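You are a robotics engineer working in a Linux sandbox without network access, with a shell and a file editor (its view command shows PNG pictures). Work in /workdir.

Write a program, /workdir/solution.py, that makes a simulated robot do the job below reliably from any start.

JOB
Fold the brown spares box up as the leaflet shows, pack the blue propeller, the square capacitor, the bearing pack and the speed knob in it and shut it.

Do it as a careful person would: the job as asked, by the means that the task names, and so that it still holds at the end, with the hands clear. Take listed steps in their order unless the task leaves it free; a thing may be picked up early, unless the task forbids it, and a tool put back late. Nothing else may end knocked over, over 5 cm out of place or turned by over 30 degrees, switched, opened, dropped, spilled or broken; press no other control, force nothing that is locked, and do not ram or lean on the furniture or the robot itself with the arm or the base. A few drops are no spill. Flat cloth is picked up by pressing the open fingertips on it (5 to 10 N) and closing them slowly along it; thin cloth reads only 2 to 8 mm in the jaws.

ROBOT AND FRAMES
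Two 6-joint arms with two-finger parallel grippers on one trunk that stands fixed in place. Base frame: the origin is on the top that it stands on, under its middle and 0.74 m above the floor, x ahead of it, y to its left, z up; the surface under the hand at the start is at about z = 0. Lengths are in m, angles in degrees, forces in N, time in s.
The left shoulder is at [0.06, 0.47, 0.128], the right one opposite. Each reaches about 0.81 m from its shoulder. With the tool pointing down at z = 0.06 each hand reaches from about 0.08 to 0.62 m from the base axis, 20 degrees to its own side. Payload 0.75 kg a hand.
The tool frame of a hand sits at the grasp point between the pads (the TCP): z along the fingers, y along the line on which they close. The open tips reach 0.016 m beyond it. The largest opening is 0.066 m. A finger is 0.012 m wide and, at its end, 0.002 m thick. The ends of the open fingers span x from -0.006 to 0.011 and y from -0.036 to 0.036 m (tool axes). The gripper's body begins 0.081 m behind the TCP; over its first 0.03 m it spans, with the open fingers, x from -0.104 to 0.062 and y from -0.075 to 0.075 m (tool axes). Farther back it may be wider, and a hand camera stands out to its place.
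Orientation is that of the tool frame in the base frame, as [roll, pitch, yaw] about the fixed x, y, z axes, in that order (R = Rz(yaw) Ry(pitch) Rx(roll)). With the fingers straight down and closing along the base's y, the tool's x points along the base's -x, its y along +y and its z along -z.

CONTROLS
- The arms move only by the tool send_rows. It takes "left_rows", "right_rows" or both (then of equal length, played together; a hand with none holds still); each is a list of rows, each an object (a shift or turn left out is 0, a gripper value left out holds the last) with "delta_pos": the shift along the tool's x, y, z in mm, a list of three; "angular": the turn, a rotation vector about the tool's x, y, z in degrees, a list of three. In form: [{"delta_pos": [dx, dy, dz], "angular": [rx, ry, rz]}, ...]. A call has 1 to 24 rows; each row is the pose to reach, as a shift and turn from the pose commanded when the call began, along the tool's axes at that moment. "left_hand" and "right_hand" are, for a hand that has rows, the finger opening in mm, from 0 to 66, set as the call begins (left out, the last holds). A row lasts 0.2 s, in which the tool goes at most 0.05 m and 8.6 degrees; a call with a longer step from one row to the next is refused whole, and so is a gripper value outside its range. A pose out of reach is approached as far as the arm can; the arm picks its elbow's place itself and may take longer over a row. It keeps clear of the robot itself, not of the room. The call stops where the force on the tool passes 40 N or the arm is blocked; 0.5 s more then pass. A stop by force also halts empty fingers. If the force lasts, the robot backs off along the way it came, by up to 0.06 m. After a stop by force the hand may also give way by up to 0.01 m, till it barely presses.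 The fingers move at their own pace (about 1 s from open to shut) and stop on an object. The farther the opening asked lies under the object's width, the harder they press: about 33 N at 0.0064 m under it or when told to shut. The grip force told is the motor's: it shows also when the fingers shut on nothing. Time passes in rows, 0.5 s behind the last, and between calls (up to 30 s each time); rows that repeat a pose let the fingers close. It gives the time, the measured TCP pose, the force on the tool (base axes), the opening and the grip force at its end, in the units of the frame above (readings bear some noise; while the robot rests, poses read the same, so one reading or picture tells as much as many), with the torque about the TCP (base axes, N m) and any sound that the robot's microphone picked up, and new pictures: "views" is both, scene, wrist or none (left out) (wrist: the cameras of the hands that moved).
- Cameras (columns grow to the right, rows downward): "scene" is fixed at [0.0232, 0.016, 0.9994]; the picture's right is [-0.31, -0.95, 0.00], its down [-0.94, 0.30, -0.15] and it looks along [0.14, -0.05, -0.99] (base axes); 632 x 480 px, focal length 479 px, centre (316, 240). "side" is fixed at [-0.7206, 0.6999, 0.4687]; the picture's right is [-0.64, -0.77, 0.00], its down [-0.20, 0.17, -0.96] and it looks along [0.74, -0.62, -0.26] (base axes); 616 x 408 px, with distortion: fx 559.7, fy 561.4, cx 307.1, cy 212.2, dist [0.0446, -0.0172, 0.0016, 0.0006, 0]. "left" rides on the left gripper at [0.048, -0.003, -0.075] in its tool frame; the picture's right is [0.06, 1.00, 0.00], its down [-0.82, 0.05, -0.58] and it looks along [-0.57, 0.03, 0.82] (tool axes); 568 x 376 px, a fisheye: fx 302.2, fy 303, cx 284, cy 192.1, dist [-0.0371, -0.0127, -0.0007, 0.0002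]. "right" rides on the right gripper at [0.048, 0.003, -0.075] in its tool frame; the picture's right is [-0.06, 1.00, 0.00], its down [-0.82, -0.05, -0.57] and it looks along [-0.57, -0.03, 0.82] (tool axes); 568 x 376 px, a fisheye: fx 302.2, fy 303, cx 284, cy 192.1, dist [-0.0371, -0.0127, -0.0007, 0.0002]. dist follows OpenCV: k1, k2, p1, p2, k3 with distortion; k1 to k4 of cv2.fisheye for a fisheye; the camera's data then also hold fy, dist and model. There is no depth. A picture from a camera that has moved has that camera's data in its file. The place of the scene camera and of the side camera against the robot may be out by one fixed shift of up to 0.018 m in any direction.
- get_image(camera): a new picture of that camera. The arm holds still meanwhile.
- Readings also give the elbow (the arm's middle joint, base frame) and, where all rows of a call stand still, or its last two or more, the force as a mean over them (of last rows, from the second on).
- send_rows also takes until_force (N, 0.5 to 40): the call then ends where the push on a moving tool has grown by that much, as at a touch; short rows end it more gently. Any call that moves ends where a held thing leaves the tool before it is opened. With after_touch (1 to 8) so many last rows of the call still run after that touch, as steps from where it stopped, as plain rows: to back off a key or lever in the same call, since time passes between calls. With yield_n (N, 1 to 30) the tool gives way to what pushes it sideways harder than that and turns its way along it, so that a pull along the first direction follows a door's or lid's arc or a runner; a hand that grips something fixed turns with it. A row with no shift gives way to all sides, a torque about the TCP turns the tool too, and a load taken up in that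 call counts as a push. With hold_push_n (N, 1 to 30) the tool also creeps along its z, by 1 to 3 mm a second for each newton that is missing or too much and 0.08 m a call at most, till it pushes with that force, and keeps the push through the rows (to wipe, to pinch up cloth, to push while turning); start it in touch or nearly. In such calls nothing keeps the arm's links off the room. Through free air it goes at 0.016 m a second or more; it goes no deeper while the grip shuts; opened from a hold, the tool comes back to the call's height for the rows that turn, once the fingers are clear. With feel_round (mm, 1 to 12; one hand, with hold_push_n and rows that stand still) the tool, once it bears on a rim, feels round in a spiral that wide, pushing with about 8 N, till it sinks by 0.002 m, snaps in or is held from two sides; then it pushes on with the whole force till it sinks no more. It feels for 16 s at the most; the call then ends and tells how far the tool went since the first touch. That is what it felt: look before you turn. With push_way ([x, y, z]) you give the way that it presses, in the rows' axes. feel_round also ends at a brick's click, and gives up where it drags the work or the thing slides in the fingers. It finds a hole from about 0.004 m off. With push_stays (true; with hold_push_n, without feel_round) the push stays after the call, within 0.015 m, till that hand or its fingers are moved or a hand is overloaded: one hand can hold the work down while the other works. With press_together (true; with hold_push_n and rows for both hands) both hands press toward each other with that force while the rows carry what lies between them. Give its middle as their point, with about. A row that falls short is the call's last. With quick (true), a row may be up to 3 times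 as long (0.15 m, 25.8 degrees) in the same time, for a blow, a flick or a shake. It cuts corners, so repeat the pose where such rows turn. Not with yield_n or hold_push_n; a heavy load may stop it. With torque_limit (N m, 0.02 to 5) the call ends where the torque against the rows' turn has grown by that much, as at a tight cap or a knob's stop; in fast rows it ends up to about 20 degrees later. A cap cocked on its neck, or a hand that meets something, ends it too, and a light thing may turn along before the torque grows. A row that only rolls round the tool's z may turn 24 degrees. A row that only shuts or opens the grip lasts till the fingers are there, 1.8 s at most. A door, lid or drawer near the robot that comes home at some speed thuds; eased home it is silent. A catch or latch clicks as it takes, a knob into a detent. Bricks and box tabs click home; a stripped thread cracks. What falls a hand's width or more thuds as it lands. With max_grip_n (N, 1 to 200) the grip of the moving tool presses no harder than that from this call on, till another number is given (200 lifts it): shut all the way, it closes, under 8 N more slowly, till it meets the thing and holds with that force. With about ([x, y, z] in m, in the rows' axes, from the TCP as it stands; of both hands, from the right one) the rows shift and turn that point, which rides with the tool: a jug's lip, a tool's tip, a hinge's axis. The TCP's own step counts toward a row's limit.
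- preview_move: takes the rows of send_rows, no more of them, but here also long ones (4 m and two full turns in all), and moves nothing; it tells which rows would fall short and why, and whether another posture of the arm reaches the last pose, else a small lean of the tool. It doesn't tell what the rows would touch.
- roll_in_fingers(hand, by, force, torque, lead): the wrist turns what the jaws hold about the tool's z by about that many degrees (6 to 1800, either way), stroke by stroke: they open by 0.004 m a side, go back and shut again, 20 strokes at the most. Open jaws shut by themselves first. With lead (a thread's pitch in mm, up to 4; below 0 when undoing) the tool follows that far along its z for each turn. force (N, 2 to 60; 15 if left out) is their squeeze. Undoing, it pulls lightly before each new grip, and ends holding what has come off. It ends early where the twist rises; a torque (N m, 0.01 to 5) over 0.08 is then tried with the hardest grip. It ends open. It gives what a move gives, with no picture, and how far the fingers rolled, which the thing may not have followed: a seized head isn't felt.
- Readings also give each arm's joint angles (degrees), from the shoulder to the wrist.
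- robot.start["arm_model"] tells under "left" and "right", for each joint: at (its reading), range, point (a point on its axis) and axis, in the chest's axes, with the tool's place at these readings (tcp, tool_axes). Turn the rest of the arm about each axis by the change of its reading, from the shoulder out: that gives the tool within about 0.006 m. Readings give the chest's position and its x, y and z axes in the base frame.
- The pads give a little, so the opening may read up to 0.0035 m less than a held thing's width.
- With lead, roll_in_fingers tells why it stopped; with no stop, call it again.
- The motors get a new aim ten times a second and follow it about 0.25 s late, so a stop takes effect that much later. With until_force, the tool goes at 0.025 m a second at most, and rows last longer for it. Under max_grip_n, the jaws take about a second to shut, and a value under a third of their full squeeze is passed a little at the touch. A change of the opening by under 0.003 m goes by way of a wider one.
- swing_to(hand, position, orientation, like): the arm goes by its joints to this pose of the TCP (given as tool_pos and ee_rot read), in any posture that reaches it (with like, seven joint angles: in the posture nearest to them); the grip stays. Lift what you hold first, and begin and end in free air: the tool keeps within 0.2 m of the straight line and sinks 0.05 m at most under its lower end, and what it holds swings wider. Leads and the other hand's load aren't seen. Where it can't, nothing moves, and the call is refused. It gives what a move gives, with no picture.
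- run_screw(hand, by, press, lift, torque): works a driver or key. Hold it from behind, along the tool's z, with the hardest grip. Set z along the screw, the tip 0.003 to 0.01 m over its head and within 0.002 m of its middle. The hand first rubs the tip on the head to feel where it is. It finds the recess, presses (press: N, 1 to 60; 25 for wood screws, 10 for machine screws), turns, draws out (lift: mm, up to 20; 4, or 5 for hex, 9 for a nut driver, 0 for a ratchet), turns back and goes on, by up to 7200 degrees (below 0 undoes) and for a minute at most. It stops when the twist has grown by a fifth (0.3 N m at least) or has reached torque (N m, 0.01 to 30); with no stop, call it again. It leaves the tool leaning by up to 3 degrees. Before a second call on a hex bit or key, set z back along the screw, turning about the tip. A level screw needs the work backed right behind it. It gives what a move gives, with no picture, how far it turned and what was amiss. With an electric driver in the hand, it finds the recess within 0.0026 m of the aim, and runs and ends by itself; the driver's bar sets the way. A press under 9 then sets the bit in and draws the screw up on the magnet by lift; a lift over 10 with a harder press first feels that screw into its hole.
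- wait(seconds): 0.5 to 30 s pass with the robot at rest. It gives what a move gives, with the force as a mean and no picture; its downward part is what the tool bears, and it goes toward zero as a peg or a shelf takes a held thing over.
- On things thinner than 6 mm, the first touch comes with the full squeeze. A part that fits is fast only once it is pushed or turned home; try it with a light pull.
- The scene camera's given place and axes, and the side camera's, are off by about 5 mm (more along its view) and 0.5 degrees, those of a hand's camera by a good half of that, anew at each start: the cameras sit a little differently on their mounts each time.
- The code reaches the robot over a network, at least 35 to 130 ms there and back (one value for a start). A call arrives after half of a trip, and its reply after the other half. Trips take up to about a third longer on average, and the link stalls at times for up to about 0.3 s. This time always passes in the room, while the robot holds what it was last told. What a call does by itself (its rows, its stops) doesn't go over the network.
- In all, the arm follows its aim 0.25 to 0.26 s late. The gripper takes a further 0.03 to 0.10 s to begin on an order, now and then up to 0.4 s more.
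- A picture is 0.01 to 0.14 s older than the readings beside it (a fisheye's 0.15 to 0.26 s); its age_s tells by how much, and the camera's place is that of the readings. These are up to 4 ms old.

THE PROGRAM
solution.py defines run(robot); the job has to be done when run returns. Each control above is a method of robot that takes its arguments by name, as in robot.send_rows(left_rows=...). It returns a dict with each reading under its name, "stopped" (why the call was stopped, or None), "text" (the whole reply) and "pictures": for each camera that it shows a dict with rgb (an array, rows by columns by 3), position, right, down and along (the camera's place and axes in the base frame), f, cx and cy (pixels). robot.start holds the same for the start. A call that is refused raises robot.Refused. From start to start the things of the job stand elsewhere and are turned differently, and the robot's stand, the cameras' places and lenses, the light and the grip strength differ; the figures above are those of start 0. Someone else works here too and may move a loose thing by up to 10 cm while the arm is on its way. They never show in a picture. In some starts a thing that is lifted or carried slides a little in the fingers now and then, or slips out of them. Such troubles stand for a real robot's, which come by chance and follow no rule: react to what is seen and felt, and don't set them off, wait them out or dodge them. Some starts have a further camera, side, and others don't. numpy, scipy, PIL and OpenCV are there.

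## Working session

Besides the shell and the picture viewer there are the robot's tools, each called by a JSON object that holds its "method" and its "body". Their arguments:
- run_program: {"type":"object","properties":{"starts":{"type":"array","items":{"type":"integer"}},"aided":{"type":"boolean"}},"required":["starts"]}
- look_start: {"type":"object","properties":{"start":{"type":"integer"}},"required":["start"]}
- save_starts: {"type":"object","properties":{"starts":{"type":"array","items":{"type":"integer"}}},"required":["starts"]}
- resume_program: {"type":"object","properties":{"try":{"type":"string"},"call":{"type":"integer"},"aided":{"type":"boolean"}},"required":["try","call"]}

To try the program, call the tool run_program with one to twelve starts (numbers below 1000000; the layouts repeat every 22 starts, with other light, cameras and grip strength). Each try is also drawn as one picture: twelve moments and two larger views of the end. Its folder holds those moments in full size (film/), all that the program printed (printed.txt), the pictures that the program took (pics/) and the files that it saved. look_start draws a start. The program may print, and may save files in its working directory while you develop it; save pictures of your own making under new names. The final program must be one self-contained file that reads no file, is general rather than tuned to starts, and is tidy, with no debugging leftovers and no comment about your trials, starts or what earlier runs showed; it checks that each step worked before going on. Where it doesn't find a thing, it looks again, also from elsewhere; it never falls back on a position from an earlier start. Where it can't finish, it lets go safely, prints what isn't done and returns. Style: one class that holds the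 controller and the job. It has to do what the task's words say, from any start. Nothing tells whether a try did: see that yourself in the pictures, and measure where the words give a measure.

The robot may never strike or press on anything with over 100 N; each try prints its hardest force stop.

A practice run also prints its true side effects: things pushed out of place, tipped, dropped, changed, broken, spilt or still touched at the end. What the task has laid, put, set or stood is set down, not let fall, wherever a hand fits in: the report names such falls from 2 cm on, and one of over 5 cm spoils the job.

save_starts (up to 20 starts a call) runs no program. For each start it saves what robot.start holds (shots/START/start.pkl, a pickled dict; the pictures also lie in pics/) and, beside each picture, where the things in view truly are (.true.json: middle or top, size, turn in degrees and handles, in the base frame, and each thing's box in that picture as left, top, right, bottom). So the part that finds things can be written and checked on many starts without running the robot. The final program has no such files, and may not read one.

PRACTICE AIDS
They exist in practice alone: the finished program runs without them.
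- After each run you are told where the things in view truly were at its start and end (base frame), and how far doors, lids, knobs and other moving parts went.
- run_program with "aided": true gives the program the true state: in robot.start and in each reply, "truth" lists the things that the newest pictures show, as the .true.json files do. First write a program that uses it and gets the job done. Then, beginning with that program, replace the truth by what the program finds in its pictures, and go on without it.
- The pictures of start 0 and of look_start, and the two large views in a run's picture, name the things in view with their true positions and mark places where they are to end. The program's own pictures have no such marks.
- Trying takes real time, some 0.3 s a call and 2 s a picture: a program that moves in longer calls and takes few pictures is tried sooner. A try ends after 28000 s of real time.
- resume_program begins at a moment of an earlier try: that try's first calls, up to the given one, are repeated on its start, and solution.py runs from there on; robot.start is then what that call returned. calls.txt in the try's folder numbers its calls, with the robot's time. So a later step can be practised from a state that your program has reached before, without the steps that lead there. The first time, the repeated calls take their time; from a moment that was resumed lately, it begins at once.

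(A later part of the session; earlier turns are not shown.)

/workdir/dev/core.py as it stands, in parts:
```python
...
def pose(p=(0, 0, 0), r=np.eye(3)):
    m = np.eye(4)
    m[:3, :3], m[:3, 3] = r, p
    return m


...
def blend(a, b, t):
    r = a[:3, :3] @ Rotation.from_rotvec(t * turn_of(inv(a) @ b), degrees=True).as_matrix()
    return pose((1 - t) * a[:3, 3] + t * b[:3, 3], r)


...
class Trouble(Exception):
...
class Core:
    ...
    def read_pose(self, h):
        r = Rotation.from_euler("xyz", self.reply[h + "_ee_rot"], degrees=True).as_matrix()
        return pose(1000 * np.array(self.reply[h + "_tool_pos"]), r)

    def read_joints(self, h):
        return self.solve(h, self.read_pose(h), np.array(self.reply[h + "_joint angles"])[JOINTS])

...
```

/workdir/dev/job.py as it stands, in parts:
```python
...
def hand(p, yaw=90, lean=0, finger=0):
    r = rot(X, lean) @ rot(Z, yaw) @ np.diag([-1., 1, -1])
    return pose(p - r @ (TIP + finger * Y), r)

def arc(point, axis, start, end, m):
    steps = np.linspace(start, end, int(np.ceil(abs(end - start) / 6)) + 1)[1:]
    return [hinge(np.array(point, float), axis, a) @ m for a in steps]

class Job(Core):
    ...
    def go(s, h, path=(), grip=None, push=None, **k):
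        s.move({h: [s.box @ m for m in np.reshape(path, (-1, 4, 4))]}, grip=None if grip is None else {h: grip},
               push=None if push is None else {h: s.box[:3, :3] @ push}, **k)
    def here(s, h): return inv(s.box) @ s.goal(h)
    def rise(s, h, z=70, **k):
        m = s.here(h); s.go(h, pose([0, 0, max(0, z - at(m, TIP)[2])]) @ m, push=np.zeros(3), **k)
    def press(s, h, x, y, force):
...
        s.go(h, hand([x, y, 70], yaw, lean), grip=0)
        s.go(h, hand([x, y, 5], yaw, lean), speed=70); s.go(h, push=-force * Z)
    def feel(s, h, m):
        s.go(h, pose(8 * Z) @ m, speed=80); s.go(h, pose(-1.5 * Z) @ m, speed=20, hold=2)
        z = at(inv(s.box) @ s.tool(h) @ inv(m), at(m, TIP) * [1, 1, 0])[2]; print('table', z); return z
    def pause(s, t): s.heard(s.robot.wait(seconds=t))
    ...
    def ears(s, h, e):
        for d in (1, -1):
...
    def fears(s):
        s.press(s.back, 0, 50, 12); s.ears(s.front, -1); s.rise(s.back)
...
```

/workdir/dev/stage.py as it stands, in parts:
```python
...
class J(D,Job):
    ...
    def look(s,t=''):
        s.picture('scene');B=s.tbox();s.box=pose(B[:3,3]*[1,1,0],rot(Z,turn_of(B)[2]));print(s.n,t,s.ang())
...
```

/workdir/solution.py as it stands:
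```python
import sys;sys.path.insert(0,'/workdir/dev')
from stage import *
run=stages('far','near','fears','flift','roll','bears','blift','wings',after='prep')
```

```bash
cd /workdir && cat dev/core.py dev/job.py
```

```text
import re
import numpy as np
import cv2
from scipy.spatial.transform import Rotation
from scipy.ndimage import map_coordinates

HANDS = ("left", "right")
X, Y, Z = np.eye(3)
JOINTS = [0, 1, 3, 4, 5, 6]
DRAG = np.array([0.33, 0.17, 0.45, 0.155, 0.125, 0.30])
DRAG_PER_LOAD = np.array([0, 0.07, 0, 0, 0, 0])
SAG_PER_LOAD = np.array([0, 0.142, 0.14, 0, 0.4, 0])
GAIN = np.array([64., 230, 200, 100, 140, 10])


def unit(v):
    v = np.asarray(v, float)
    return v / (np.linalg.norm(v, axis=-1, keepdims=True) + 1e-12)


def rot(axis, degrees):
    x, y, z = axis
    k = np.array([[0, -z, y], [z, 0, -x], [-y, x, 0]])
    a = np.radians(degrees)
    return np.eye(3) + np.sin(a) * k + (1 - np.cos(a)) * k @ k


def pose(p=(0, 0, 0), r=np.eye(3)):
    m = np.eye(4)
    m[:3, :3], m[:3, 3] = r, p
    return m


def inv(m):
    return pose(-m[:3, :3].T @ m[:3, 3], m[:3, :3].T)


def at(m, points):
    return np.asarray(points) @ m[:3, :3].T + m[:3, 3]


def hinge(point, axis, degrees):
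    r = rot(axis, degrees)
    return pose(point - r @ point, r)


def twist(x):
    return pose(x[:3], Rotation.from_rotvec(x[3:6], degrees=True).as_matrix())


def turn_of(r):
    return Rotation.from_matrix(r[:3, :3]).as_rotvec(degrees=True)


def squared(r):
    u, _, v = np.linalg.svd(r)
    return u @ v


def blend(a, b, t):
    r = a[:3, :3] @ Rotation.from_rotvec(t * turn_of(inv(a) @ b), degrees=True).as_matrix()
    return pose((1 - t) * a[:3, 3] + t * b[:3, 3], r)


def axes(z, y):
    z = unit(z)
    y = unit(np.asarray(y, float) - z * (z @ y))
    return np.array([np.cross(y, z), y, z]).T


def project(cam, p):
    x, y, z = p[..., 0], p[..., 1], p[..., 2]
    k = cam.get("dist", np.zeros(5))
    if cam.get("model") == "fisheye":
        r = np.hypot(x, y) + 1e-9
        t = np.arctan2(r, z)
        s = t * np.polyval([*k[3::-1], 1], t * t) / r
        a, b = x * s, y * s
    else:
        a, b = x / z, y / z
        r2 = a * a + b * b
        s = np.polyval([k[4], k[1], k[0], 1], r2)
        a, b = (a * s + 2 * k[2] * a * b + k[3] * (r2 + 2 * a * a),
                b * s + 2 * k[3] * a * b + k[2] * (r2 + 2 * b * b))
    return np.stack([cam["f"] * a + cam["cx"], cam.get("fy", cam["f"]) * b + cam["cy"]], -1)


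class Trouble(Exception):
    pass


class Core:
    def __init__(self, robot):
        self.robot = robot
        self.reply = start = robot.start
        chest = pose(1000 * np.array(start["chest position"]), squared(np.array(start["chest axes"]).T))
        self.arm = {}
        for h in HANDS:
            m = start["arm_model"][h]
            self.arm[h] = dict(
                at=np.array(m["at"])[JOINTS], range=np.array(m["range"])[JOINTS],
                point=at(chest, 1000 * np.array(m["point"])[JOINTS]),
                axis=unit(np.array(m["axis"])[JOINTS]) @ chest[:3, :3].T,
                tool=chest @ pose(1000 * np.array(m["tcp"]), squared(np.array(m["tool_axes"]).T)))
        self.offset = {h: np.zeros(6) for h in HANDS}
        self.mount = {h: np.zeros(6) for h in HANDS + ("scene", "side")}
        self.sent = {h: self.read_pose(h) for h in HANDS}
        self.aim = {h: self.read_joints(h) for h in HANDS}
        self.lean = {h: np.zeros(6) for h in HANDS}
        self.push = {h: np.zeros(3) for h in HANDS}

    def chain(self, h, q):
        arm, m, points, ways = self.arm[h], np.eye(4), [], []
        for point, axis, angle in zip(arm["point"], arm["axis"], q - arm["at"]):
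            points.append(at(m, point))
            ways.append(m[:3, :3] @ axis)
            m = m @ hinge(point, axis, angle)
        return m @ arm["tool"], np.array(points), np.array(ways)

    def solve(self, h, goal, q):
        q = np.array(q, float)
        for _ in range(50):
            m, points, ways = self.chain(h, q)
            miss = np.r_[(goal[:3, 3] - m[:3, 3]) / 1000, np.radians(turn_of(goal @ inv(m)))]
            if abs(miss).max() < 2e-5:
                break
            jac = np.vstack([np.cross(ways, m[:3, 3] - points).T / 1000, ways.T])
            step = np.degrees(np.linalg.solve(jac.T @ jac + 1e-6 * np.eye(6), jac.T @ miss))
            q += step * min(1, 15 / abs(step).max())
        return q

    def reaches(self, h, goal, q, margin=1.5):
        low, high = self.arm[h]["range"].T
        near = np.linalg.norm(self.chain(h, q + self.offset[h])[0][:3, 3] - goal[:3, 3]) < 0.5
        return near and (q > low + margin).all() and (q < high - margin).all()

    def read_pose(self, h):
        r = Rotation.from_euler("xyz", self.reply[h + "_ee_rot"], degrees=True).as_matrix()
        return pose(1000 * np.array(self.reply[h + "_tool_pos"]), r)

    def read_joints(self, h):
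        return self.solve(h, self.read_pose(h), np.array(self.reply[h + "_joint angles"])[JOINTS])

    def tool(self, h):
        return self.chain(h, self.read_joints(h) + self.offset[h])[0]

    def goal(self, h):
        return self.chain(h, self.aim[h] + self.offset[h])[0]

    def command(self, h, q, lean, push):
        m, points, ways = self.chain(h, q)
        masses = (((points[1] + points[2]) / 2, 0.8, 1), ((points[2] + points[4]) / 2, 0.75, 2),
                  (at(m, [-10, 0, -125]), 0.9, 5))
        load = -0.00981 * sum(kg * np.cross(ways, p - points)[:, 2] * (np.arange(6) <= last)
                              for p, kg, last in masses)
        press = np.degrees(np.cross(ways, at(m, [0, 0, 14]) - points) @ (push + Z) / 1000 / GAIN)
        return self.chain(h, q + lean * (DRAG + DRAG_PER_LOAD * abs(load)) - SAG_PER_LOAD * load + press)[0]

    def heard(self, reply):
        self.reply = reply

    def swing(self, h, goal):
        q = self.solve(h, goal, self.aim[h] + self.offset[h]) - self.offset[h]
        m = self.command(h, q, 0, np.zeros(3))
        self.heard(self.robot.swing_to(
            hand=h, position=(m[:3, 3] / 1000).tolist(), like=np.insert(q, 2, 0).tolist(),
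            orientation=Rotation.from_matrix(m[:3, :3]).as_euler("xyz", degrees=True).tolist()))
        self.sent[h], self.aim[h], self.lean[h], self.push[h] = m, q, np.zeros(6), np.zeros(3)

    def move(self, paths, speed=150, spin=35, grip=None, push=None, hold=0, **options):
        grip, push = grip or {}, push or {}
        paths = {**{h: [] for h in (*grip, *push)}, **paths}
        paths = {h: [self.goal(h), *np.reshape(p, (-1, 4, 4))] for h, p in paths.items()}
        legs = max(2, *map(len, paths.values()))
        poses = {h: [] for h in paths}
        for i in range(1, legs):
            ends = {h: (p[min(i, len(p)) - 1], p[min(i, len(p) - 1)]) for h, p in paths.items()}
            need = max(max(np.linalg.norm(a[:3, 3] - b[:3, 3]) / speed, np.linalg.norm(turn_of(inv(a) @ b)) / spin)
                       for a, b in ends.values())
            n = max(1, int(np.ceil(need / 0.2 - 0.05)))
            for h, (a, b) in ends.items():
                poses[h] += [blend(a, b, (k + 1) / n) for k in range(n)]
        rows = {h: [] for h in paths}
        for h in paths:
            q, lean = self.aim[h], self.lean[h]
            for i, m in enumerate(poses[h] + poses[h][-1:] * max(hold, 3 - len(poses[h]) if push else 0)):
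                new = self.solve(h, m, q + self.offset[h]) - self.offset[h]
                if not self.reaches(h, m, new):
                    raise Trouble(f"the {h} hand cannot reach {m[:3, 3].round()} {new.round()}")
                q, lean = new, np.clip(lean + (new - q) / 0.1, -1, 1)
                force = self.push[h] + (np.asarray(push.get(h, self.push[h])) - self.push[h]) * min(1, (i + 1) / 3)
                rows[h].append((self.command(h, q, lean, force), q, lean, force))
        for first in range(0, len(rows[h]), 24):
            call = dict(options)
            for h in rows:
                steps = [inv(self.sent[h]) @ row[0] for row in rows[h][first:first + 24]]
                call[h + "_rows"] = [{"delta_pos": s[:3, 3].tolist(), "angular": turn_of(s).tolist()} for s in steps]
                if h in grip and first == 0:
                    call[h + "_hand"] = float(grip[h])
            self.heard(self.robot.send_rows(**call))
            for h in rows:
                self.sent[h], self.aim[h], self.lean[h], self.push[h] = rows[h][first:first + 24][-1]
            if self.reply["stopped"] or "out of reach" in self.reply["text"]:
                raise Trouble(self.reply["stopped"] or "a pose was out of reach")

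    def picture(self, name):
        reply = self.robot.get_image(camera=name)
        cam = dict(reply["pictures"][name], name=name)
        cam["place"] = pose(1000 * np.array(cam["position"]), squared(np.array([cam["right"], cam["down"], cam["along"]]).T))
        if name in HANDS:
            cam.update(joints=self.read_joints(name), place=inv(self.read_pose(name)) @ cam["place"],
                       opening=1000 * self.reply[name + "_width"])
        self.saw(reply, cam)
        return cam

    def saw(self, reply, cam):
        pass

    def camera(self, cam):
        m = cam["place"] @ twist(self.mount[cam["name"]])
        return self.chain(cam["name"], cam["joints"] + self.offset[cam["name"]])[0] @ m if "joints" in cam else m
from core import *
TIP = np.array([3.3, 0, 16.6])

def hand(p, yaw=90, lean=0, finger=0):
    r = rot(X, lean) @ rot(Z, yaw) @ np.diag([-1., 1, -1])
    return pose(p - r @ (TIP + finger * Y), r)

def arc(point, axis, start, end, m):
    steps = np.linspace(start, end, int(np.ceil(abs(end - start) / 6)) + 1)[1:]
    return [hinge(np.array(point, float), axis, a) @ m for a in steps]

class Job(Core):
    front, back = 'right', 'left'
    def go(s, h, path=(), grip=None, push=None, **k):
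        s.move({h: [s.box @ m for m in np.reshape(path, (-1, 4, 4))]}, grip=None if grip is None else {h: grip},
               push=None if push is None else {h: s.box[:3, :3] @ push}, **k)
    def here(s, h): return inv(s.box) @ s.goal(h)
    def rise(s, h, z=70, **k):
        m = s.here(h); s.go(h, pose([0, 0, max(0, z - at(m, TIP)[2])]) @ m, push=np.zeros(3), **k)
    def press(s, h, x, y, force):
        yaw, lean = (90, 42) if h == s.front else (-90, -42)
        s.go(h, hand([x, y, 70], yaw, lean), grip=0)
        s.go(h, hand([x, y, 5], yaw, lean), speed=70); s.go(h, push=-force * Z)
    def feel(s, h, m):
        s.go(h, pose(8 * Z) @ m, speed=80); s.go(h, pose(-1.5 * Z) @ m, speed=20, hold=2)
        z = at(inv(s.box) @ s.tool(h) @ inv(m), at(m, TIP) * [1, 1, 0])[2]; print('table', z); return z
    def pause(s, t): s.heard(s.robot.wait(seconds=t))
    def side(s, d):
        F, H = s.front, s.back; crease = ([d * 86.5, 0, 1.5], -d * Y)
        s.go(F, hand([0, -140, 70])); s.press(H, d * 15, 55, 20); s.look('held')
        g = lambda x, y, z, yaw=90 + 5 * d: hand([d * x, y, z], yaw)
        s.go(F, g(114, -144, 70), grip=44)
        z = s.feel(F, g(114, -144, 0))
        s.go(F, [g(114, -144, z + 1.8), g(109, -142, z + 1.8), g(109, -134, z + 1.8), g(109.5, -130.5, z + 1)], speed=15, push=[-d, 0, 0]); s.log('fwd')
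        s.go(F, g(109.5, -130.5, z), grip=0, hold=4, push=0 * Z); s.log('shut')
        if s.reply[F + '_width'] < .01: raise Trouble('missed')
        m = g(109.5, -130.5, z + .5)
        s.go(F, arc(*crease, 0, 55, m) + arc(*crease, 55, 28, m), push=[0, 0, 0])
        s.go(F, grip=42, hold=2); s.go(F, s.here(F) @ pose([0, 0, -40])); s.look('25')
        g = lambda a, r: hand(at(hinge(np.array(crease[0]), crease[1], a), [d * (86.5 + r), -45, 0]), 90, 25, -24 * d)
        way = lambda a: rot(crease[1], a) @ Z
        s.go(F, [pose([0, -40, 45]) @ g(8, 52), pose([0, 0, 45]) @ g(8, 52), g(8, 52)], grip=52, speed=80); s.log('over')
        s.go(F, [g(10, 44), g(30, 40), g(50, 38), g(70, 38)], speed=50, push=2 * way(70)); s.log('70')
        s.go(F, [g(90, 38), g(110, 38), g(125, 38), g(135, 38), g(146, 38)], speed=50, push=4 * way(135), hold=2); s.log('138')
        s.pause(8); s.log('held')
        s.go(F, [g(120, 38), g(100, 38), g(80, 40), g(60, 46)], speed=50, push=0 * Z)
        s.rise(F); s.rise(H); s.look('done')
    def far(s): s.side(1)
    def near(s): s.side(-1)
    def ears(s, h, e):
        for d in (1, -1):
            crease = ([d * 91, e * 75.7, 0], d * e * Z)
            pts = [m[:3, 3] for m in arc(*crease, -40, 150, pose([d * 91, e * (75.7 + 42), 33]))]
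            g = lambda p: hand(p, -90 * e, -25 * e)
            s.go(h, g(pts[0] + 40 * Z), grip=0); s.go(h, g(pts[0]), speed=60)
            s.go(h, [g(p) for p in pts[1::2] + pts[-1:]], speed=60); s.pause(6); s.log('ear', h)
            s.go(h, [g(pts[-4]), g(pts[-8]), g(pts[-12]), g(pts[-16])], speed=60); s.rise(h); s.look('free')
    def fears(s):
        s.press(s.back, 0, 50, 12); s.ears(s.front, -1); s.rise(s.back)
    def flift(s):
        F = s.front; s.go(F, hand([0, -190, 70], 0, 0, -31), grip=66)
        s.press(s.back, 0, -10, 20); s.look('held')
        for lean, f in ((0, 5), (10, 7)):
            z = 0
            g = lambda a, r, dz=0: hand(np.array([0, -79.2, z + dz]) + rot(X, -a) @ [0, -r, 0], 0, lean + 2, -31)
            s.go(F, g(10, 112)); z = s.feel(F, g(0, 106)) + 1.5
            s.go(F, [g(0, 106), g(0, 100)], speed=15); s.go(F, g(0, 100, -.8), push=[0, f, 0], hold=1); s.log('scoop')
            s.go(F, [g(a, 100 - a / 20) for a in range(4, 28, 4)], speed=60); s.log('24')
            if s.truth['FW']['now'] > 4: break
        s.go(F, [g(a, 100 - a / 20) for a in range(28, 50, 4)], speed=60, push=[0, 3, -1]); s.log('48'); s.pause(4)
        s.go(F, [g(35, 100), g(20, 108), g(20, 120)], push=0 * Z); s.look('free')
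    def roll(s):
        F = s.front; s.rise(s.back); s.press(s.back, 0, 40, 15); s.look()
        def wall(a, b, r):
            m = hinge(np.array([0, -79.2, 1.5]), -X, a) @ hinge(np.array([0, -127.1, 1.5]), -X, b / 2) @ hinge(np.array([0, -133.8, 1.5]), -X, b / 2)
            return at(m, [0, -133.8 - r, 0])
        s.go(F, [hand([0, -200, 40], 0, 40), hand([0, -190, 8], 0, 40)], grip=0)
        s.go(F, [hand(wall(a, 0, 30), 0, 40) for a in (6, 20, 40, 60, 75, 90)], speed=80); s.log('90'); s.pause(5)
        s.go(F, [hand(wall(a, 0, 30), 0, 40) for a in (70, 40)], speed=80); s.log('free')
        g = lambda a, b, lean, w=56, r=33: hand(wall(a, b, r), 0, lean, w / 2)
        s.go(F, g(40, 0, 30), grip=56, hold=3)
        s.go(F, [g(65, 0, 30), g(90, 0, 30)], speed=60); s.log('b0')
        for b, lean, w in ((30, 20, 56), (60, 10, 56), (90, 0, 56), (120, 0, 48), (145, 0, 34), (160, 0, 24)):
            s.go(F, [g(90, b - 12, lean, w), g(90, b, lean, w)], speed=40, grip=w); s.log(f'b{b}')
        s.go(F, hand([0, -75.8, 14], 0), speed=15, grip=0, hold=4); s.log('clamp'); s.pause(3)
        s.go(F, grip=40, hold=3); s.log('open'); s.rise(F, 90); s.rise(s.back, 90); s.look('free')
    def bears(s):
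        s.go(s.back, hand([0, 180, 90], -90, -15)); s.press(s.front, 0, -20, 12); s.look(); s.ears(s.back, 1)
    def blift(s):
        H = s.back; z = 0
        g = lambda a, r, dz=0: hand(np.array([0, 79.1, z + dz]) + rot(X, a) @ [0, r, 0], 0, -2, 31)
        s.go(H, g(15, 246), grip=66); z = s.feel(H, g(0, 242)) + 1.5
        s.go(H, [g(0, 242), g(0, 236)], speed=15); s.go(H, g(0, 236, -.8), push=[0, -4, 0], hold=1); s.log('scoop', H)
        s.go(H, [g(a, 236 - a / 10) for a in range(3, 36, 3)], speed=80); s.log('33', H); s.pause(4); s.log('held', H)
        s.go(H, [g(22, 238), g(15, 255)], push=0 * Z); s.look('free')
        g = lambda a, r: hand(np.array([0, 79.1, 0]) + rot(X, a) @ [0, r, 0], -90, -50 + a / 4)
        s.go(H, g(6, 255), grip=0); s.go(H, [g(2, 245), g(3, 225), g(20, 215), g(40, 190), g(55, 120), g(70, 60), g(80, 44), g(92, 42)], speed=100); s.log('92', H); s.pause(8)
        s.go(H, [g(70, 44), g(40, 60), g(25, 120), g(20, 220)], speed=80); s.look('free')
    def lid(s, a, b): return hinge(np.array([0, 79.1, 1.5]), X, a) @ hinge(np.array([0, 127.1, 1.5]), X, b)
    def wings(s):
        H = s.back
        for d in (1, -1):
            s.look(); a, b = s.truth['BW']['now'] or 52, s.truth['LID']['now']; L = s.lid(a, b)
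            r = axes([-d, -1, 0], -d * Z); m = pose([d * 97, 232, 1.5] - r @ TIP, r); crease = ([d * 81.7, 0, 1.5], -d * Y)
            s.go(H, [L @ m @ pose([0, 0, -110]), L @ m @ pose([0, 0, -50])], grip=50); s.go(H, L @ m, speed=70); s.log('at', H)
            s.go(H, grip=0, hold=5); s.log('shut', H)
            s.go(H, L @ arc(*crease, 0, 140, m)); s.log('140', H); s.pause(8)
            s.go(H, L @ arc(*crease, 140, 85, m)); s.go(H, grip=30, hold=2); s.go(H, s.here(H) @ pose([0, 0, -110])); s.look('free')
```

```bash
cd /workdir && cat dev/stage.py dev/dbg.py dev/clear.py tools/s tools/o tools/v tools/dry.py
```

```text
from dbg import *
import job,os
from job import *
class J(D,Job):
    def log(s,t,h=None):
        h=h or s.front;s.picture('scene');s.picture(h);s.show(h,t,s.box)
    def look(s,t=''):
        s.picture('scene');B=s.tbox();s.box=pose(B[:3,3]*[1,1,0],rot(Z,turn_of(B)[2]));print(s.n,t,s.ang())
    def prep(c):
        c.swing(R,pose([300,-300,200],DOWN));p=np.array(c.truth['blue propeller']['centre'])*1000;c.box=np.eye(4)
        c.go(R,[hand(p+50*Z,40),hand(p-3*Z,40)],grip=40);c.go(R,grip=0,hold=5);c.show(R,'prop');c.go(R,[hand(p+20*Z,40),hand([330,-400,30],40),hand([330,-400,9],40)]);c.go(R,grip=40,hold=3);c.rise(R)
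        place2(c,pose([190,-25,0]));c.look()
def stages(*names,after=None):
    def run(robot):
        c=J(robot)
        if after: c.__dict__.update(pickle.load(open(f'/workdir/dev/st/{after}.pkl','rb')))
        if type(robot).__name__=='Fake':
            for h in HANDS: robot.q[h]=c.aim[h];robot.put(h,c.sent[h])
        try:
            for n in names:
                getattr(c,n)();print('== DONE',n,'at call',c.n)
                if not type(robot).__name__=='Fake': pickle.dump({k:v for k,v in c.__dict__.items() if k not in('robot','pics','reply')},open(f'/workdir/dev/st/{n}.pkl','wb'))
        except Exception: print(traceback.format_exc()[-700:])
        pickle.dump(getattr(c,'pics',[]),open('pics.pkl','wb'))
    return run
import sys,pickle,traceback
from core import *
np.set_printoptions(precision=1,suppress=True,linewidth=200)
DOWN=np.diag([-1.,1,-1])
SHORT={'left side':'LS','right side':'RS','left front ear':'LFE','right front ear':'RFE','left back ear':'LBE','right back ear':'RBE','front wall':'FW','wall top':'WT','inner wall':'IW','back wall':'BW','lid':'LID','lid flap':'FL','left lid wing':'LW','right lid wing':'RW'}
MARK={k:rot(Z,-.13)@v-[0,0,.5] for k,v in pickle.load(open('/workdir/dev/marks.pkl','rb')).items()}
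TREE=dict(RS=('box',-Y),LS=('box',Y),RFE=('RS',-X),LFE=('LS',-X),RBE=('RS',X),LBE=('LS',X),FW=('box',-X),WT=('FW',-X),IW=('WT',-X),BW=('box',X),LID=('BW',X),FL=('LID',X),RW=('LID',-Y),LW=('LID',Y))
def tframe(k,A): return np.eye(4) if k=='box' else tframe(TREE[k][0],A)@hinge(MARK[k,'pivot'],TREE[k][1],A[k])
def truebox(truth):
    from scipy.optimize import least_squares
    b=truth['box'];P=[];Q=[];A={k:t['now'] for k,t in truth.items() if 'now' in t and t.get('n')==b.get('n')}
    for (k,w),p in MARK.items():
        try: P.append(at(tframe(k,A),p));Q.append(np.ravel(truth[k][w])*1000)
        except KeyError: P=P[:len(Q)]
    B=pose(np.array(b['centre'])*1000-[0,0,2],rot(Z,b['yaw']));w=np.array([0,0,1,1,1,1.]) if b['tilt'] or b['centre'][2]>.002 else np.array([0,0,100,100,100,1.])
    if b['tilt']: w[2:5]=.01
    return B@twist(least_squares(lambda x:np.r_[(at(B@twist(x),P)-Q).ravel(),x*w],np.zeros(6)).x)
class Dbg:
    n=0;truth=None
    def heard(s,r):
        s.n+=1;super().heard(r);s.note(r)
        extra=[l for l in r['text'].split('\n') if not l.startswith(('left_','right_','time','chest','left joints','right joints'))]
        extra=[l for l in extra if not l.startswith('stops so far')]
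        if extra: print('   TEXT',s.n,extra,r['left_ft_force'],r['right_ft_force'])
    def saw(s,r,cam):
        s.n+=1;s.note(r);s.pics=getattr(s,'pics',[])+[dict(cam,n=s.n,truth=dict(s.truth),tools={h:s.tool(h) for h in HANDS})]
    def note(s,r):
        s.truth=s.truth or {}
        for t in r.get('truth',[]) or []:
            n=t['name'].replace('brown spares ','').replace('box ','');s.truth[SHORT.get(n,n)]=dict(t,n=s.n)
    def tbox(s):
        return truebox(s.truth)
    def ang(s):
        if 'box' not in s.truth: return ''
        b=s.truth['box']
        B=s.tbox();return f"box {B[:3,3]} {turn_of(B)[2]:.1f} t{b['tilt']} "+' '.join(f"{k}={t['now']:.0f}{'' if t['n']==s.n else '?'}" for k,t in s.truth.items() if 'now' in t and abs(t['now'])>1.4)
    def show(s,h,tag='',B=np.eye(4)):
        M=inv(B)@s.tool(h);C=inv(B)@s.goal(h);t=[0,0,16]
        print(f"{s.n} t={s.reply['time']:.0f} {tag} {h[0]} tip",at(M,t),'err',at(M,t)-at(C,t),'F',B[:3,:3].T@s.reply[h+'_ft_force'],'w',round(s.reply[h+'_width']*1000,1),s.ang())
class D(Dbg,Core):
    def __init__(s,robot):
        sys.stdout=open('out.txt','w',buffering=1)
        if 'arm_model' not in robot.start: robot.start['arm_model']=pickle.load(open('/workdir/shots/2/start.pkl','rb'))['arm_model']
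        super().__init__(robot);s.note(robot.start)
        s.offset=dict(left=np.array([1.5,.4,-.4,-1,-2.9,2.8]),right=np.array([-1.5,-.2,0,2,1.5,-1]))
        s.mount.update(left=np.array([.7,.7,1.3,.1,.1,0]),right=np.array([1.5,-2.4,-.8,-.3,-.3,-.3]))
def tip(p,R,t=(0,0,16)): return pose(np.array(p,float)-R@np.array(t,float),R)
def runner(f):
    def run(robot):
        c=D(robot)
        try: f(c)
        except Exception: print(traceback.format_exc()[-600:])
        pickle.dump(getattr(c,'pics',[]),open('pics.pkl','wb'))
    return run
L,R='left','right';TP=(3.3,0,16)
def place2(c,G=pose([200,30,0])):
    c.swing(L,pose([330,300,200],DOWN));c.swing(R,pose([300,-300,200],DOWN))
    RL=rot(Z,-60)@DOWN;RR=rot(Z,60)@DOWN
    f=lambda B,z:{L:B@tip([0,180,z],RL,TP),R:B@tip([0,-60,z],RR,TP)}
    for k in range(2):
        B=c.tbox();d={h:(f(G,0)[h]-f(B,0)[h])[:3,3] for h in HANDS}
        if max(map(np.linalg.norm,d.values()))<8: break
        c.move(f(B,20),grip={L:0,R:0});c.move(f(B,3),speed=40);c.move({},push={L:[0,0,-8],R:[0,0,-8]})
        c.move(f(G,3),speed=30,spin=10,hold=1,push={h:unit(d[h])*4-8*Z for h in HANDS});c.show(L,'d',G);c.show(R,'d',G);c.move({},push={L:[0,0,0],R:[0,0,0]});c.move(f(G,30),speed=60);c.picture('scene');c.show(L,'up',G)
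    c.move({L:G@tip([100,180,60],RL,TP)})
    return c.tbox()
from core import *
from scipy.spatial import cKDTree
def slab(a,b,step=7):
    P=[]
    for t in np.linspace(0,1,int(abs(a[4]-b[4])/step)+2):
        x0,x1,y0,y1,z=np.array(a)*(1-t)+np.array(b)*t
        P+=[(x,y,z) for x in np.linspace(x0,x1,int((x1-x0)/step)+2) for y in np.linspace(y0,y1,int((y1-y0)/step)+2) if t in(0,1) or x in(x0,x1) or y in(y0,y1)]
    return np.array(P)
FING=np.vstack([slab((-1,7.5,0,2,16.6),(-22,20,4,24,-40)),slab((-22,20,4,24,-40),(-29,31,0,28,-62)),slab((-20,20,0,28,-62),(-20,20,0,42,-100))])
BODY=np.vstack([slab((-25,25,-52,52,-81),(-25,25,-52,52,-150),10),slab((-104,-25,-22,22,-81),(-104,-25,-22,22,-140),10),slab((30,62,-15,15,-60),(25,62,-15,15,-110),10)])
def cloud(k,h,q,w):
    M,P,_=k.chain(h,q);f=FING+[0,w/2,0];g=at(M,np.vstack([f,f*[1,-1,1],BODY]))
    line=np.vstack([np.linspace(a,b,20) for a,b in((at(M,[0,0,-150]),P[4]),(P[4],P[2]),(P[2],P[1]))])
    return g,line,at(M,BODY)[:,2].min()
POST=np.linspace([0,0,0],[-60,0,500],60)
def gaps(k,q,w):
    (a,la,za),(b,lb,zb)=[cloud(k,h,q[h],w[h]) for h in HANDS];d=lambda p,r:cKDTree(p).query(r)[0].min()
    return min(d(a,b),d(a,lb)-35,d(b,la)-35,d(la,lb)-70),min(d(a,POST),d(b,POST),d(la,POST)-35,d(lb,POST)-35)-15,min(za,zb)
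#!/bin/bash
echo "import sys;sys.path.insert(0,'/workdir/dev')
from stage import *
run=stages($1)" > /workdir/solution.py; python3 /workdir/tools/dry.py 2 190 -25 0
#!/bin/bash
d=$(ls -d /workdir/runs/* | tail -1); n=$(basename $d | cut -d_ -f1)
for r in /workdir/runs/${n}_*; do echo "== $(basename $r)"; tail -n ${1:-200} $r/out.txt; done; date +%T
#!/usr/bin/env python3
# tools/v [-r run] [-c x0,y0,x1,y1] [-s scale] [-n cols] patterns...  -> view/a.png
import sys,glob,cv2,numpy as np,argparse,os
p=argparse.ArgumentParser();p.add_argument('-r');p.add_argument('-c');p.add_argument('-s',type=float,default=1);p.add_argument('-n',type=int,default=2);p.add_argument('-l',type=int,default=99);p.add_argument('pat',nargs='+');a=p.parse_args()
r=sorted(glob.glob('/workdir/runs/'+(a.r or '*')))[-1]
fs=[f for q in a.pat for f in sorted(glob.glob(f'{r}/pics/*{q}*.png') if '/' not in q else glob.glob(f'{r}/{q}*.png'))][-a.l:]
ims=[]
for f in fs:
    im=cv2.imread(f)
    if a.c: x0,y0,x1,y1=map(int,a.c.split(','));im=im[y0:y1,x0:x1]
    im=cv2.resize(im,None,fx=a.s,fy=a.s,interpolation=cv2.INTER_CUBIC if a.s>1 else cv2.INTER_AREA);cv2.putText(im,os.path.basename(f)[:-4],(3,14),0,.5,(0,0,255),1);ims.append(im)
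h,w=max(i.shape[0] for i in ims),max(i.shape[1] for i in ims);n=min(a.n,len(ims));o=np.zeros((h*-(-len(ims)//n),w*n,3),np.uint8)
for k,i in enumerate(ims): o[k//n*h:k//n*h+i.shape[0],k%n*w:k%n*w+i.shape[1]]=i
cv2.imwrite('/workdir/view/a.png',o);print(r,len(fs),o.shape)
# kinematic dry run of solution.py: python3 tools/dry.py [start] [x y yaw of box]
import sys,os;sys.path[:0]=['/workdir','/workdir/dev']
from dbg import *
from clear import gaps
GAIN*=1e4
st=pickle.load(open(f'/workdir/shots/{sys.argv[1] if len(sys.argv)>1 else 2}/start.pkl','rb'))
b=[float(a) for a in sys.argv[2:5]] or [200,30,0]
st['truth']=[dict(name='brown spares box',centre=[b[0]/1000,b[1]/1000,.002],yaw=b[2],tilt=0)]+[dict(name=k,now=0) for k in SHORT]+[dict(name='blue propeller',centre=[.12,-.2,.01])]
class Fake:
    start=st
    class Refused(Exception): pass
    def __init__(s): s.k=Core(s);s.r=dict(st);s.P=dict(s.k.sent);s.q=dict(s.k.aim)
    def put(s,h,M):
        s.P[h]=M;s.q[h]=s.k.solve(h,M,s.q[h]);s.r=dict(s.r)
        s.r.update({h+'_tool_pos':M[:3,3]/1000,h+'_ee_rot':Rotation.from_matrix(M[:3,:3]).as_euler('xyz',degrees=True),h+'_joint angles':np.insert(s.q[h],2,0)})
    def swing_to(s,hand,position,orientation,like): s.put(hand,pose(np.array(position)*1000,Rotation.from_euler('xyz',orientation,degrees=True).as_matrix()));return s.r
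    w=dict(left=66,right=66)
    def send_rows(s,**k):
        P=dict(s.P);hs=[h for h in HANDS if h+'_rows' in k];n=len(k[hs[0]+'_rows']);G=[]
        for h in hs:
            if h+'_hand' in k: s.r[h+'_width']=.037;s.w[h]=k[h+'_hand']
        for i in list(range(n))[::-3][::-1]:
            for h in hs: r=k[h+'_rows'][i];s.put(h,P[h]@twist(np.r_[r['delta_pos'],r['angular']]))
            G.append(gaps(s.k,s.q,s.w))
        G=np.min(G,0)
        if (G<[18,15,8]).any(): print('CLOSE arms/post/table',G,[(f.name,f.lineno) for f in traceback.extract_stack() if 'job' in f.filename and f.name!='go'],file=sys.__stdout__)
        s.r['time']+=.2*n+.6;return s.r
    def wait(s,seconds): return s.r
    def get_image(s,camera): return st
os.makedirs('/tmp/dry',exist_ok=True);os.chdir('/tmp/dry')
import solution;solution.run(Fake());sys.stdout=sys.__stdout__
print(''.join(open('out.txt').readlines()[-6:]) if 'Trouble' in open('out.txt').read() or 'Error' in open('out.txt').read() else 'dry ok')
```

```bash
cd /workdir && ls runs | tail -8; tools/o; ls runs/026*/ runs/026*/pics | head -60; ls dev/st; cat runs/026*/calls.txt | tail -30 | cut -c1-200
```

```text
019_start2
020_start2
021_start2
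022_start2
023_start2
024_start2
025_start2
026_start2
== 026_start2
29 held box [191.4 -26.8   0. ] -2.1 t0 
table -0.0026543915063758083
35 t=52 fwd r tip [ 107.7 -129.2    1.2] err [-1.5 -2.  -0.4] F [-2.4 -7.   1.6] w 44.2 box [191.4 -26.7  -1. ] -2.1 t0 
38 t=54 shut r tip [ 108.9 -129.4    0.7] err [-0.3 -2.2  0.1] F [-2.7 -7.2  3. ] w 38.2 box [191.3 -26.7  -1. ] -2.1 t0 
42 25 box [191.8 -26.5  -1. ] -1.8 t0 RS=22
45 t=64 over r tip [113.8 -41.8  10.3] err [-0.4  0.4  1.1] F [2.1 0.9 1.5] w 52.4 box [191.8 -26.5  -1. ] -1.8 t0 RS=22
48 t=66 70 r tip [ 78.6 -42.4  38.1] err [ 1.7 -0.1 -0.6] F [ 7.4  6.8 -4.6] w 52.9 box [191.7 -26.6  -1. ] -1.9 t0 RS=70
51 t=69 138 r tip [ 34.4 -41.2  30.2] err [2.6 1.  4.3] F [ 4.  -0.4  9.1] w 52.9 box [191.6 -26.7  -1. ] -1.9 t0 RFE=-7 RS=138 RBE=-7
54 t=78 held r tip [ 33.2 -41.3  28.8] err [1.4 1.  2.9] F [ 4.3 -0.4  8.5] w 52.9 box [191.5 -26.7  -1. ] -2.0 t0 RFE=-12 RS=140 RBE=-12
58 done box [190.3 -21.3   0. ] -1.6 t0 RS=83
== DONE far at call 58
63 held box [190.6 -22.2  -1. ] -1.5 t0 RS=83
table 0.02796470091806047
69 t=96 fwd r tip [-108.7 -129.8    1.5] err [ 0.5 -2.5 -0.2] F [-1.1 -5.8  0.2] w 44.1 box [190.5 -22.1  -1. ] -1.5 t0 RS=83
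72 t=98 shut r tip [-109.1 -128.1    1.7] err [ 0.1 -0.8  1.1] F [-0.5 -5.4  7.2] w 36.4 box [190.5 -22.1  -1. ] -1.5 t0 RS=83
   TEXT 73 ['stopped in row 5 (right hand): the held thing left the tool; the commanded pose is now the measured one'] [-0.1, 2.9, 2.5] [1.5, 3.5, -2.0]
^^^^^^^^^^^^^^^^^^^^^^^^^^^^^^^^^^^^^^^^^^^^^^^^^^^
  File "/workdir/dev/job.py", line 15, in go
    s.move({h: [s.box @ m for m in np.reshape(path, (-1, 4, 4))]}, grip=None if grip is None else {h: grip},
    ~~~~~~^^^^^^^^^^^^^^^^^^^^^^^^^^^^^^^^^^^^^^^^^^^^^^^^^^^^^^^^^^^^^^^^^^^^^^^^^^^^^^^^^^^^^^^^^^^^^^^^^^
           push=None if push is None else {h: s.box[:3, :3] @ push}, **k)
           ^^^^^^^^^^^^^^^^^^^^^^^^^^^^^^^^^^^^^^^^^^^^^^^^^^^^^^^^^^^^^^
  File "/workdir/dev/core.py", line 204, in move
    raise Trouble(self.reply["stopped"] or "a pose was out of reach")
core.Trouble: stopped in row 5 (right hand): the held thing left the tool; the commanded pose is now the measured one

03:10:51
runs/026_start2/:
calls.txt
film
film.png
out.txt
pics
pics.pkl
printed.txt
solution.py

runs/026_start2/pics:
032_scene.json
032_scene.png
038_scene.json
038_scene.png
044_scene.json
044_scene.png
045_right.json
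045_right.png
047_scene.json
047_scene.png
048_right.json
048_right.png
053_scene.json
053_scene.png
055_scene.json
055_scene.png
056_right.json
056_right.png
058_scene.json
058_scene.png
059_right.json
059_right.png
061_scene.json
061_scene.png
062_right.json
062_right.png
065_scene.json
065_scene.png
066_right.json
066_right.png
070_scene.json
070_scene.png
076_scene.json
076_scene.png
082_scene.json
082_scene.png
083_right.json
083_right.png
085_scene.json
085_scene.png
086_right.json
086_right.png
far.pkl
near.pkl
prep.pkl
torque.pkl
44 63.8 s get_image
45 64.0 s get_image
46 66.1 s send_rows
47 66.2 s get_image
48 66.4 s get_image
49 68.9 s send_rows
50 69.0 s get_image
51 69.2 s get_image
52 77.8 s wait
53 78.0 s get_image
54 78.1 s get_image
55 80.4 s send_rows
56 81.7 s send_rows
57 83.0 s send_rows
58 83.1 s get_image
59 84.6 s send_rows
60 85.6 s send_rows
61 87.3 s send_rows
62 88.5 s send_rows
63 88.7 s get_image
64 90.2 s send_rows
65 91.6 s send_rows
66 93.3 s send_rows
67 95.7 s send_rows
68 95.9 s get_image
69 96.0 s get_image
70 97.7 s send_rows
71 97.8 s get_image
72 98.2 s get_image
73 99.8 s send_rows
```

View /workdir/start0/pics/000_scene.png

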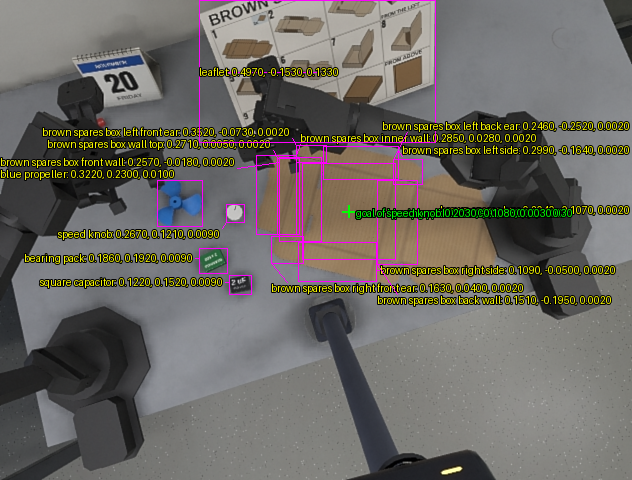

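```bash
cd /workdir && tools/v -r 026* -c 130,40,440,240 -s 1.8 045_right 048_right 083_right 086_right
```

```text
/workdir/runs/026_start2 4 (720, 1116, 3)
```

View /workdir/view/a.png

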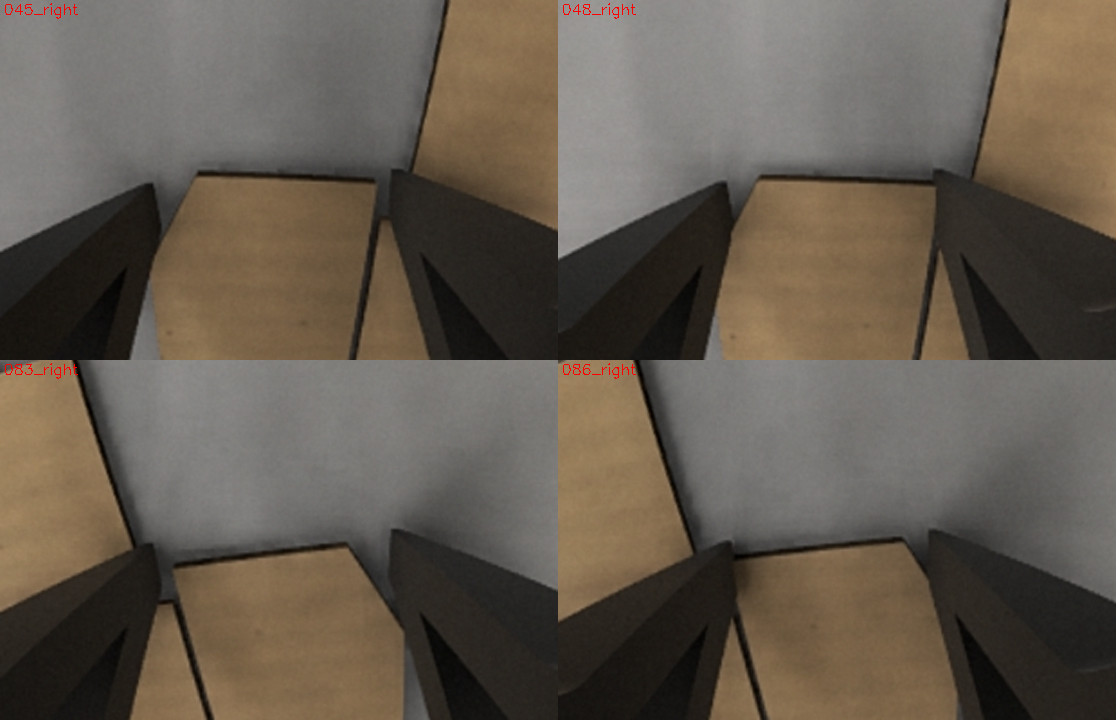

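```bash
cd /workdir && python3 - <<'E'
import re
p='dev/core.py';s=open(p).read()
s=s.replace('''            if self.reply["stopped"] or "out of reach" in self.reply["text"]:
                raise''','''            if self.reply["stopped"] or "out of reach" in self.reply["text"]:
                for h in rows:
                    self.resume(h)
                raise''')
s=s.replace('''    def heard(self, reply):''','''    def resume(self, h):
        self.sent[h], self.aim[h] = self.read_pose(h), self.read_joints(h)
        self.lean[h], self.push[h] = np.zeros(6), np.zeros(3)

    def heard(self, reply):''')
open(p,'w').write(s)
p='dev/job.py';s=open(p).read()
a=s.index("        s.go(F, g(114, -144, 70), grip=44)");b=s.index("        s.go(F, grip=42, hold=2)")
s=s[:a]+'''        for y in (-133, -134.5, -132):
            s.go(F, g(114, -144, 40), grip=44)
            z = s.feel(F, g(114, -144, 0))
            s.go(F, [g(114, -144, z + 1.8), g(109, -142, z + 1.8), g(109, -137, z + 1.5), g(109.5, y, z + 1)], speed=15, push=[-d, 0, 0])
            s.go(F, g(109.5, y, z), push=-2 * Z); s.log('fwd')
            s.go(F, grip=0, hold=4); s.log('shut')
            m = g(109.5, y, z + .3)
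            try:
                if s.reply[F + '_width'] < .01: raise Trouble('missed')
                s.go(F, arc(*crease, 0, 55, m) + arc(*crease, 55, 28, m), push=[0, 0, 0]); break
            except Trouble as e: print(e); s.rise(F, 40)
'''+s[b:]
open(p,'w').write(s)
E
tools/s "'near','fears','flift',after='far'"
```

```text
dry ok
```

{"method": "resume_program", "body": {"try": "026_start2", "call": 58, "aided": true}}

```text
start 2: the program ran to its end; ended at 157 s after 50 calls; force stops 1, the hardest at 40 N; side effects: spares box left front ear is still touched; picture: runs/027_start2/film.png
truly, at the start (base frame, m): brown spares box middle [0.233, -0.007, 0.002], turned -15.0 degrees; blue propeller middle [0.119, -0.202, 0.011], turned 91.0 degrees; brown spares box inside top [0.233, -0.006, 0.003], turned -15.0 degrees; square capacitor middle [0.235, -0.353, 0.009], turned -11.0 degrees; bearing pack middle [0.166, -0.294, 0.009], turned 126.0 degrees; speed knob middle [0.279, -0.294, 0.009], turned 113.0 degrees; brown spares box lid flap middle [0.307, 0.278, 0.002], turned to 0.0 degrees (shut 90.0, open 0.0); brown spares box inner wall middle [0.193, -0.16, 0.002], turned to -0.0 degrees (shut 90.0, open 0.0); brown spares box right front ear middle [0.313, -0.137, 0.002], turned to -0.0 degrees (shut 90.0, open 0.0); brown spares box wall top middle [0.2, -0.134, 0.002], turned to -0.0 degrees (shut 90.0, open 0.0); brown spares box front wall middle [0.206, -0.107, 0.002], turned to -0.0 degrees (shut 90.0, open 0.0); brown spares box lid middle [0.283, 0.188, 0.002], turned to -0.0 degrees (shut 90.0, open 0.0); brown spares box right lid wing middle [0.381, 0.165, 0.002], turned to 0.0 degrees (shut 90.0, open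 0.0); brown spares box left lid wing middle [0.187, 0.216, 0.002], turned to 0.0 degrees (shut 90.0, open 0.0)
truly, at the end (base frame, m): brown spares box middle [0.21, -0.008, 0.002], turned 0.0 degrees; blue propeller middle [0.329, -0.391, 0.015], turned 89.0 degrees; brown spares box inside top [0.21, -0.006, 0.003], turned 0.0 degrees; square capacitor middle [0.298, -0.423, 0.009], turned -16.0 degrees; bearing pack middle [0.169, -0.297, 0.009], turned 127.0 degrees; speed knob middle [0.279, -0.294, 0.009], turned 113.0 degrees; brown spares box left front ear middle [0.131, -0.113, 0.025], turned to 10.3 degrees (shut 90.0, open 0.0); brown spares box back wall middle [0.209, 0.095, 0.002], turned to 0.0 degrees (shut 90.0, open 0.0); brown spares box left side middle [0.125, -0.009, 0.026], turned to 93.3 degrees (shut 90.0, open 0.0); brown spares box left back ear middle [0.123, 0.094, 0.025], turned to -1.4 degrees (shut 90.0, open 0.0); brown spares box front wall middle [0.211, -0.111, 0.002], turned to -0.1 degrees (shut 90.0, open 0.0); brown spares box right back ear middle [0.299, 0.096, 0.025], turned to -1.3 degrees (shut 90.0, open 0.0); brown spares box wall top middle [0.211, -0.139, 0.002], turned to 0.6 degrees (shut 90.0, open 0.0); brown spares box right side middle [0.299, -0.007, 0.026], turned to 82.8 degrees (shut 90.0, open 0.0); brown spares box inner wall middle [0.211, -0.165, 0.002], turned to 1.3 degrees (shut 90.0, open 0.0); brown spares box lid middle [0.208, 0.193, 0.002], turned to -0.0 degrees (shut 90.0, open 0.0)
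truly, parts that move: brown spares box lid flap turns from 90 (shut) to 0 (open) degrees: 0 at the start, 0 to 0.4 on the way, 0.4 at the end; brown spares box inner wall turns from 90 (shut) to 0 (open) degrees: -0 at the start, -0 to 1.3 on the way, 1.3 at the end; brown spares box right front ear turns from 90 (shut) to 0 (open) degrees: -0 at the start, -12.2 to 3.7 on the way, 3.7 at the end; brown spares box wall top turns from 90 (shut) to 0 (open) degrees: -0 at the start, -0 to 0.8 on the way, 0.6 at the end; brown spares box front wall turns from 90 (shut) to 0 (open) degrees: -0 at the start, -0.3 to 0.5 on the way, -0.1 at the end; brown spares box lid turns from 90 (shut) to 0 (open) degrees: -0 at the start, -0.2 to -0 on the way, -0 at the end; brown spares box right lid wing turns from 90 (shut) to 0 (open) degrees: 0 at the start, 0 to 0.5 on the way, 0.5 at the end; brown spares box left lid wing turns from 90 (shut) to 0 (open) degrees: 0 at the start, 0 to 0.2 on the way, 0.2 at the end
```

```bash
cd /workdir && tools/o
```

```text
== 027_start2
63 held box [190.6 -22.   -1. ] -1.5 t0 RS=83
table 0.036107813396006105
70 t=97 fwd r tip [-108.9 -129.3    0.7] err [0.3 0.4 0.1] F [ 1.  -4.3  5.4] w 44.2 box [190.6 -22.   -1. ] -1.5 t0 RS=83
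73 t=99 shut r tip [-109.3 -129.3    0.7] err [-0.1  0.4  0.1] F [-0.5 -3.3  3.2] w 35.7 box [190.4 -22.1  -1. ] -1.6 t0 RS=83
77 25 box [190.2 -22.1  -1. ] -1.7 t0 RS=83 LS=22
80 t=109 over r tip [-115.6  -41.8   10. ] err [-1.4  0.5  0.8] F [-0.8  0.8  1.8] w 52.4 box [190.2 -22.   -1. ] -1.7 t0 RS=83 LS=22
83 t=111 70 r tip [-78.9 -44.3  35.9] err [-2.  -2.  -2.7] F [-4.6 -0.9 -6.1] w 52.9 box [190.2 -21.9  -1. ] -1.7 t0 RS=83 LS=67
86 t=114 138 r tip [-35.7 -42.   27.9] err [-3.9  0.3  1.9] F [-5.9 -4.5  8.2] w 53.2 box [190.3 -21.9  -1. ] -1.7 t0 RS=83 LFE=-7 LS=138 LBE=-7
89 t=123 held r tip [-35.  -41.7  27.1] err [-3.2  0.6  1.2] F [-5.3 -4.8  5.5] w 53.2 box [190.6 -21.6  -1. ] -1.6 t0 RS=83 LFE=-10 LS=140 LBE=-10
93 done box [188.1 -16.9   0. ] -1.5 t0 RS=83 LS=82
== DONE near at call 93
102 t=146 ear r tip [ 75.3 -37.3  37.4] err [ 5.3 -0.7  2.4] F [-0.8 -3.1  1.4] w 0.0 box [188.3 -17.2  -1. ] -1.6 t0 RFE=2 RS=115 LS=82
105 free box [188.  -17.2  -1. ] -1.7 t0 RFE=4 RS=83 LS=82
   TEXT 108 ['stopped in row 15 (right hand): the force on the tool passed its limit at 40 N (the readings are from after the stop); the commanded pose is now the measured one'] [0.0, 0.7, -0.7] [1.8, 4.0, -0.7]
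 "/workdir/dev/job.py", line 15, in go
    s.move({h: [s.box @ m for m in np.reshape(path, (-1, 4, 4))]}, grip=None if grip is None else {h: grip},
    ~~~~~~^^^^^^^^^^^^^^^^^^^^^^^^^^^^^^^^^^^^^^^^^^^^^^^^^^^^^^^^^^^^^^^^^^^^^^^^^^^^^^^^^^^^^^^^^^^^^^^^^^
           push=None if push is None else {h: s.box[:3, :3] @ push}, **k)
           ^^^^^^^^^^^^^^^^^^^^^^^^^^^^^^^^^^^^^^^^^^^^^^^^^^^^^^^^^^^^^^
  File "/workdir/dev/core.py", line 210, in move
    raise Trouble(self.reply["stopped"] or "a pose was out of reach")
core.Trouble: stopped in row 15 (right hand): the force on the tool passed its limit at 40 N (the readings are from after the stop); the commanded pose is now the measured one

03:14:38
```

```bash
cd /workdir && python3 - <<'E'
p='dev/job.py';s=open(p).read()
a=s.index("    def ears(s, h, e):");b=s.index("    def fears(s):")
s=s[:a]+'''    def ears(s, h, e):
        for d in (1, -1):
            crease = ([d * 87.5, e * 75.7, 0], d * e * Z)
            m = hand([d * 87.5, e * (75.7 + 36), 30], -90 * d * e); first = arc(*crease, 0, 12, m)[-1]
            over = pose([d * 10, 0, 0]) @ first
            s.go(h, blend(s.here(h), hand([0, e * 130, 80], 0), 1), grip=44)
            s.go(h, pose(40 * Z) @ over); s.go(h, over, speed=60); s.go(h, first, grip=0, hold=4); s.log('grip', h)
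            s.go(h, arc(*crease, 12, 150, m)); s.log('150', h); s.pause(7)
            s.go(h, arc(*crease, 150, 90, m)); s.go(h, grip=20, hold=1); s.rise(h); s.look('free')
'''+s[b:]
s=s.replace("s.press(s.back, 0, 50, 12); s.ears","s.press(s.back, 0, 55, 20); s.look(); s.ears")
open(p,'w').write(s)
E
tools/s "'fears','flift',after='near'"
```

```text
CLOSE arms/post/table [ 4.8 74.  25.9] [('fears', 64), ('ears', 61)]
CLOSE arms/post/table [ 5.1 82.2 25.9] [('fears', 64), ('ears', 62)]
dry ok
```

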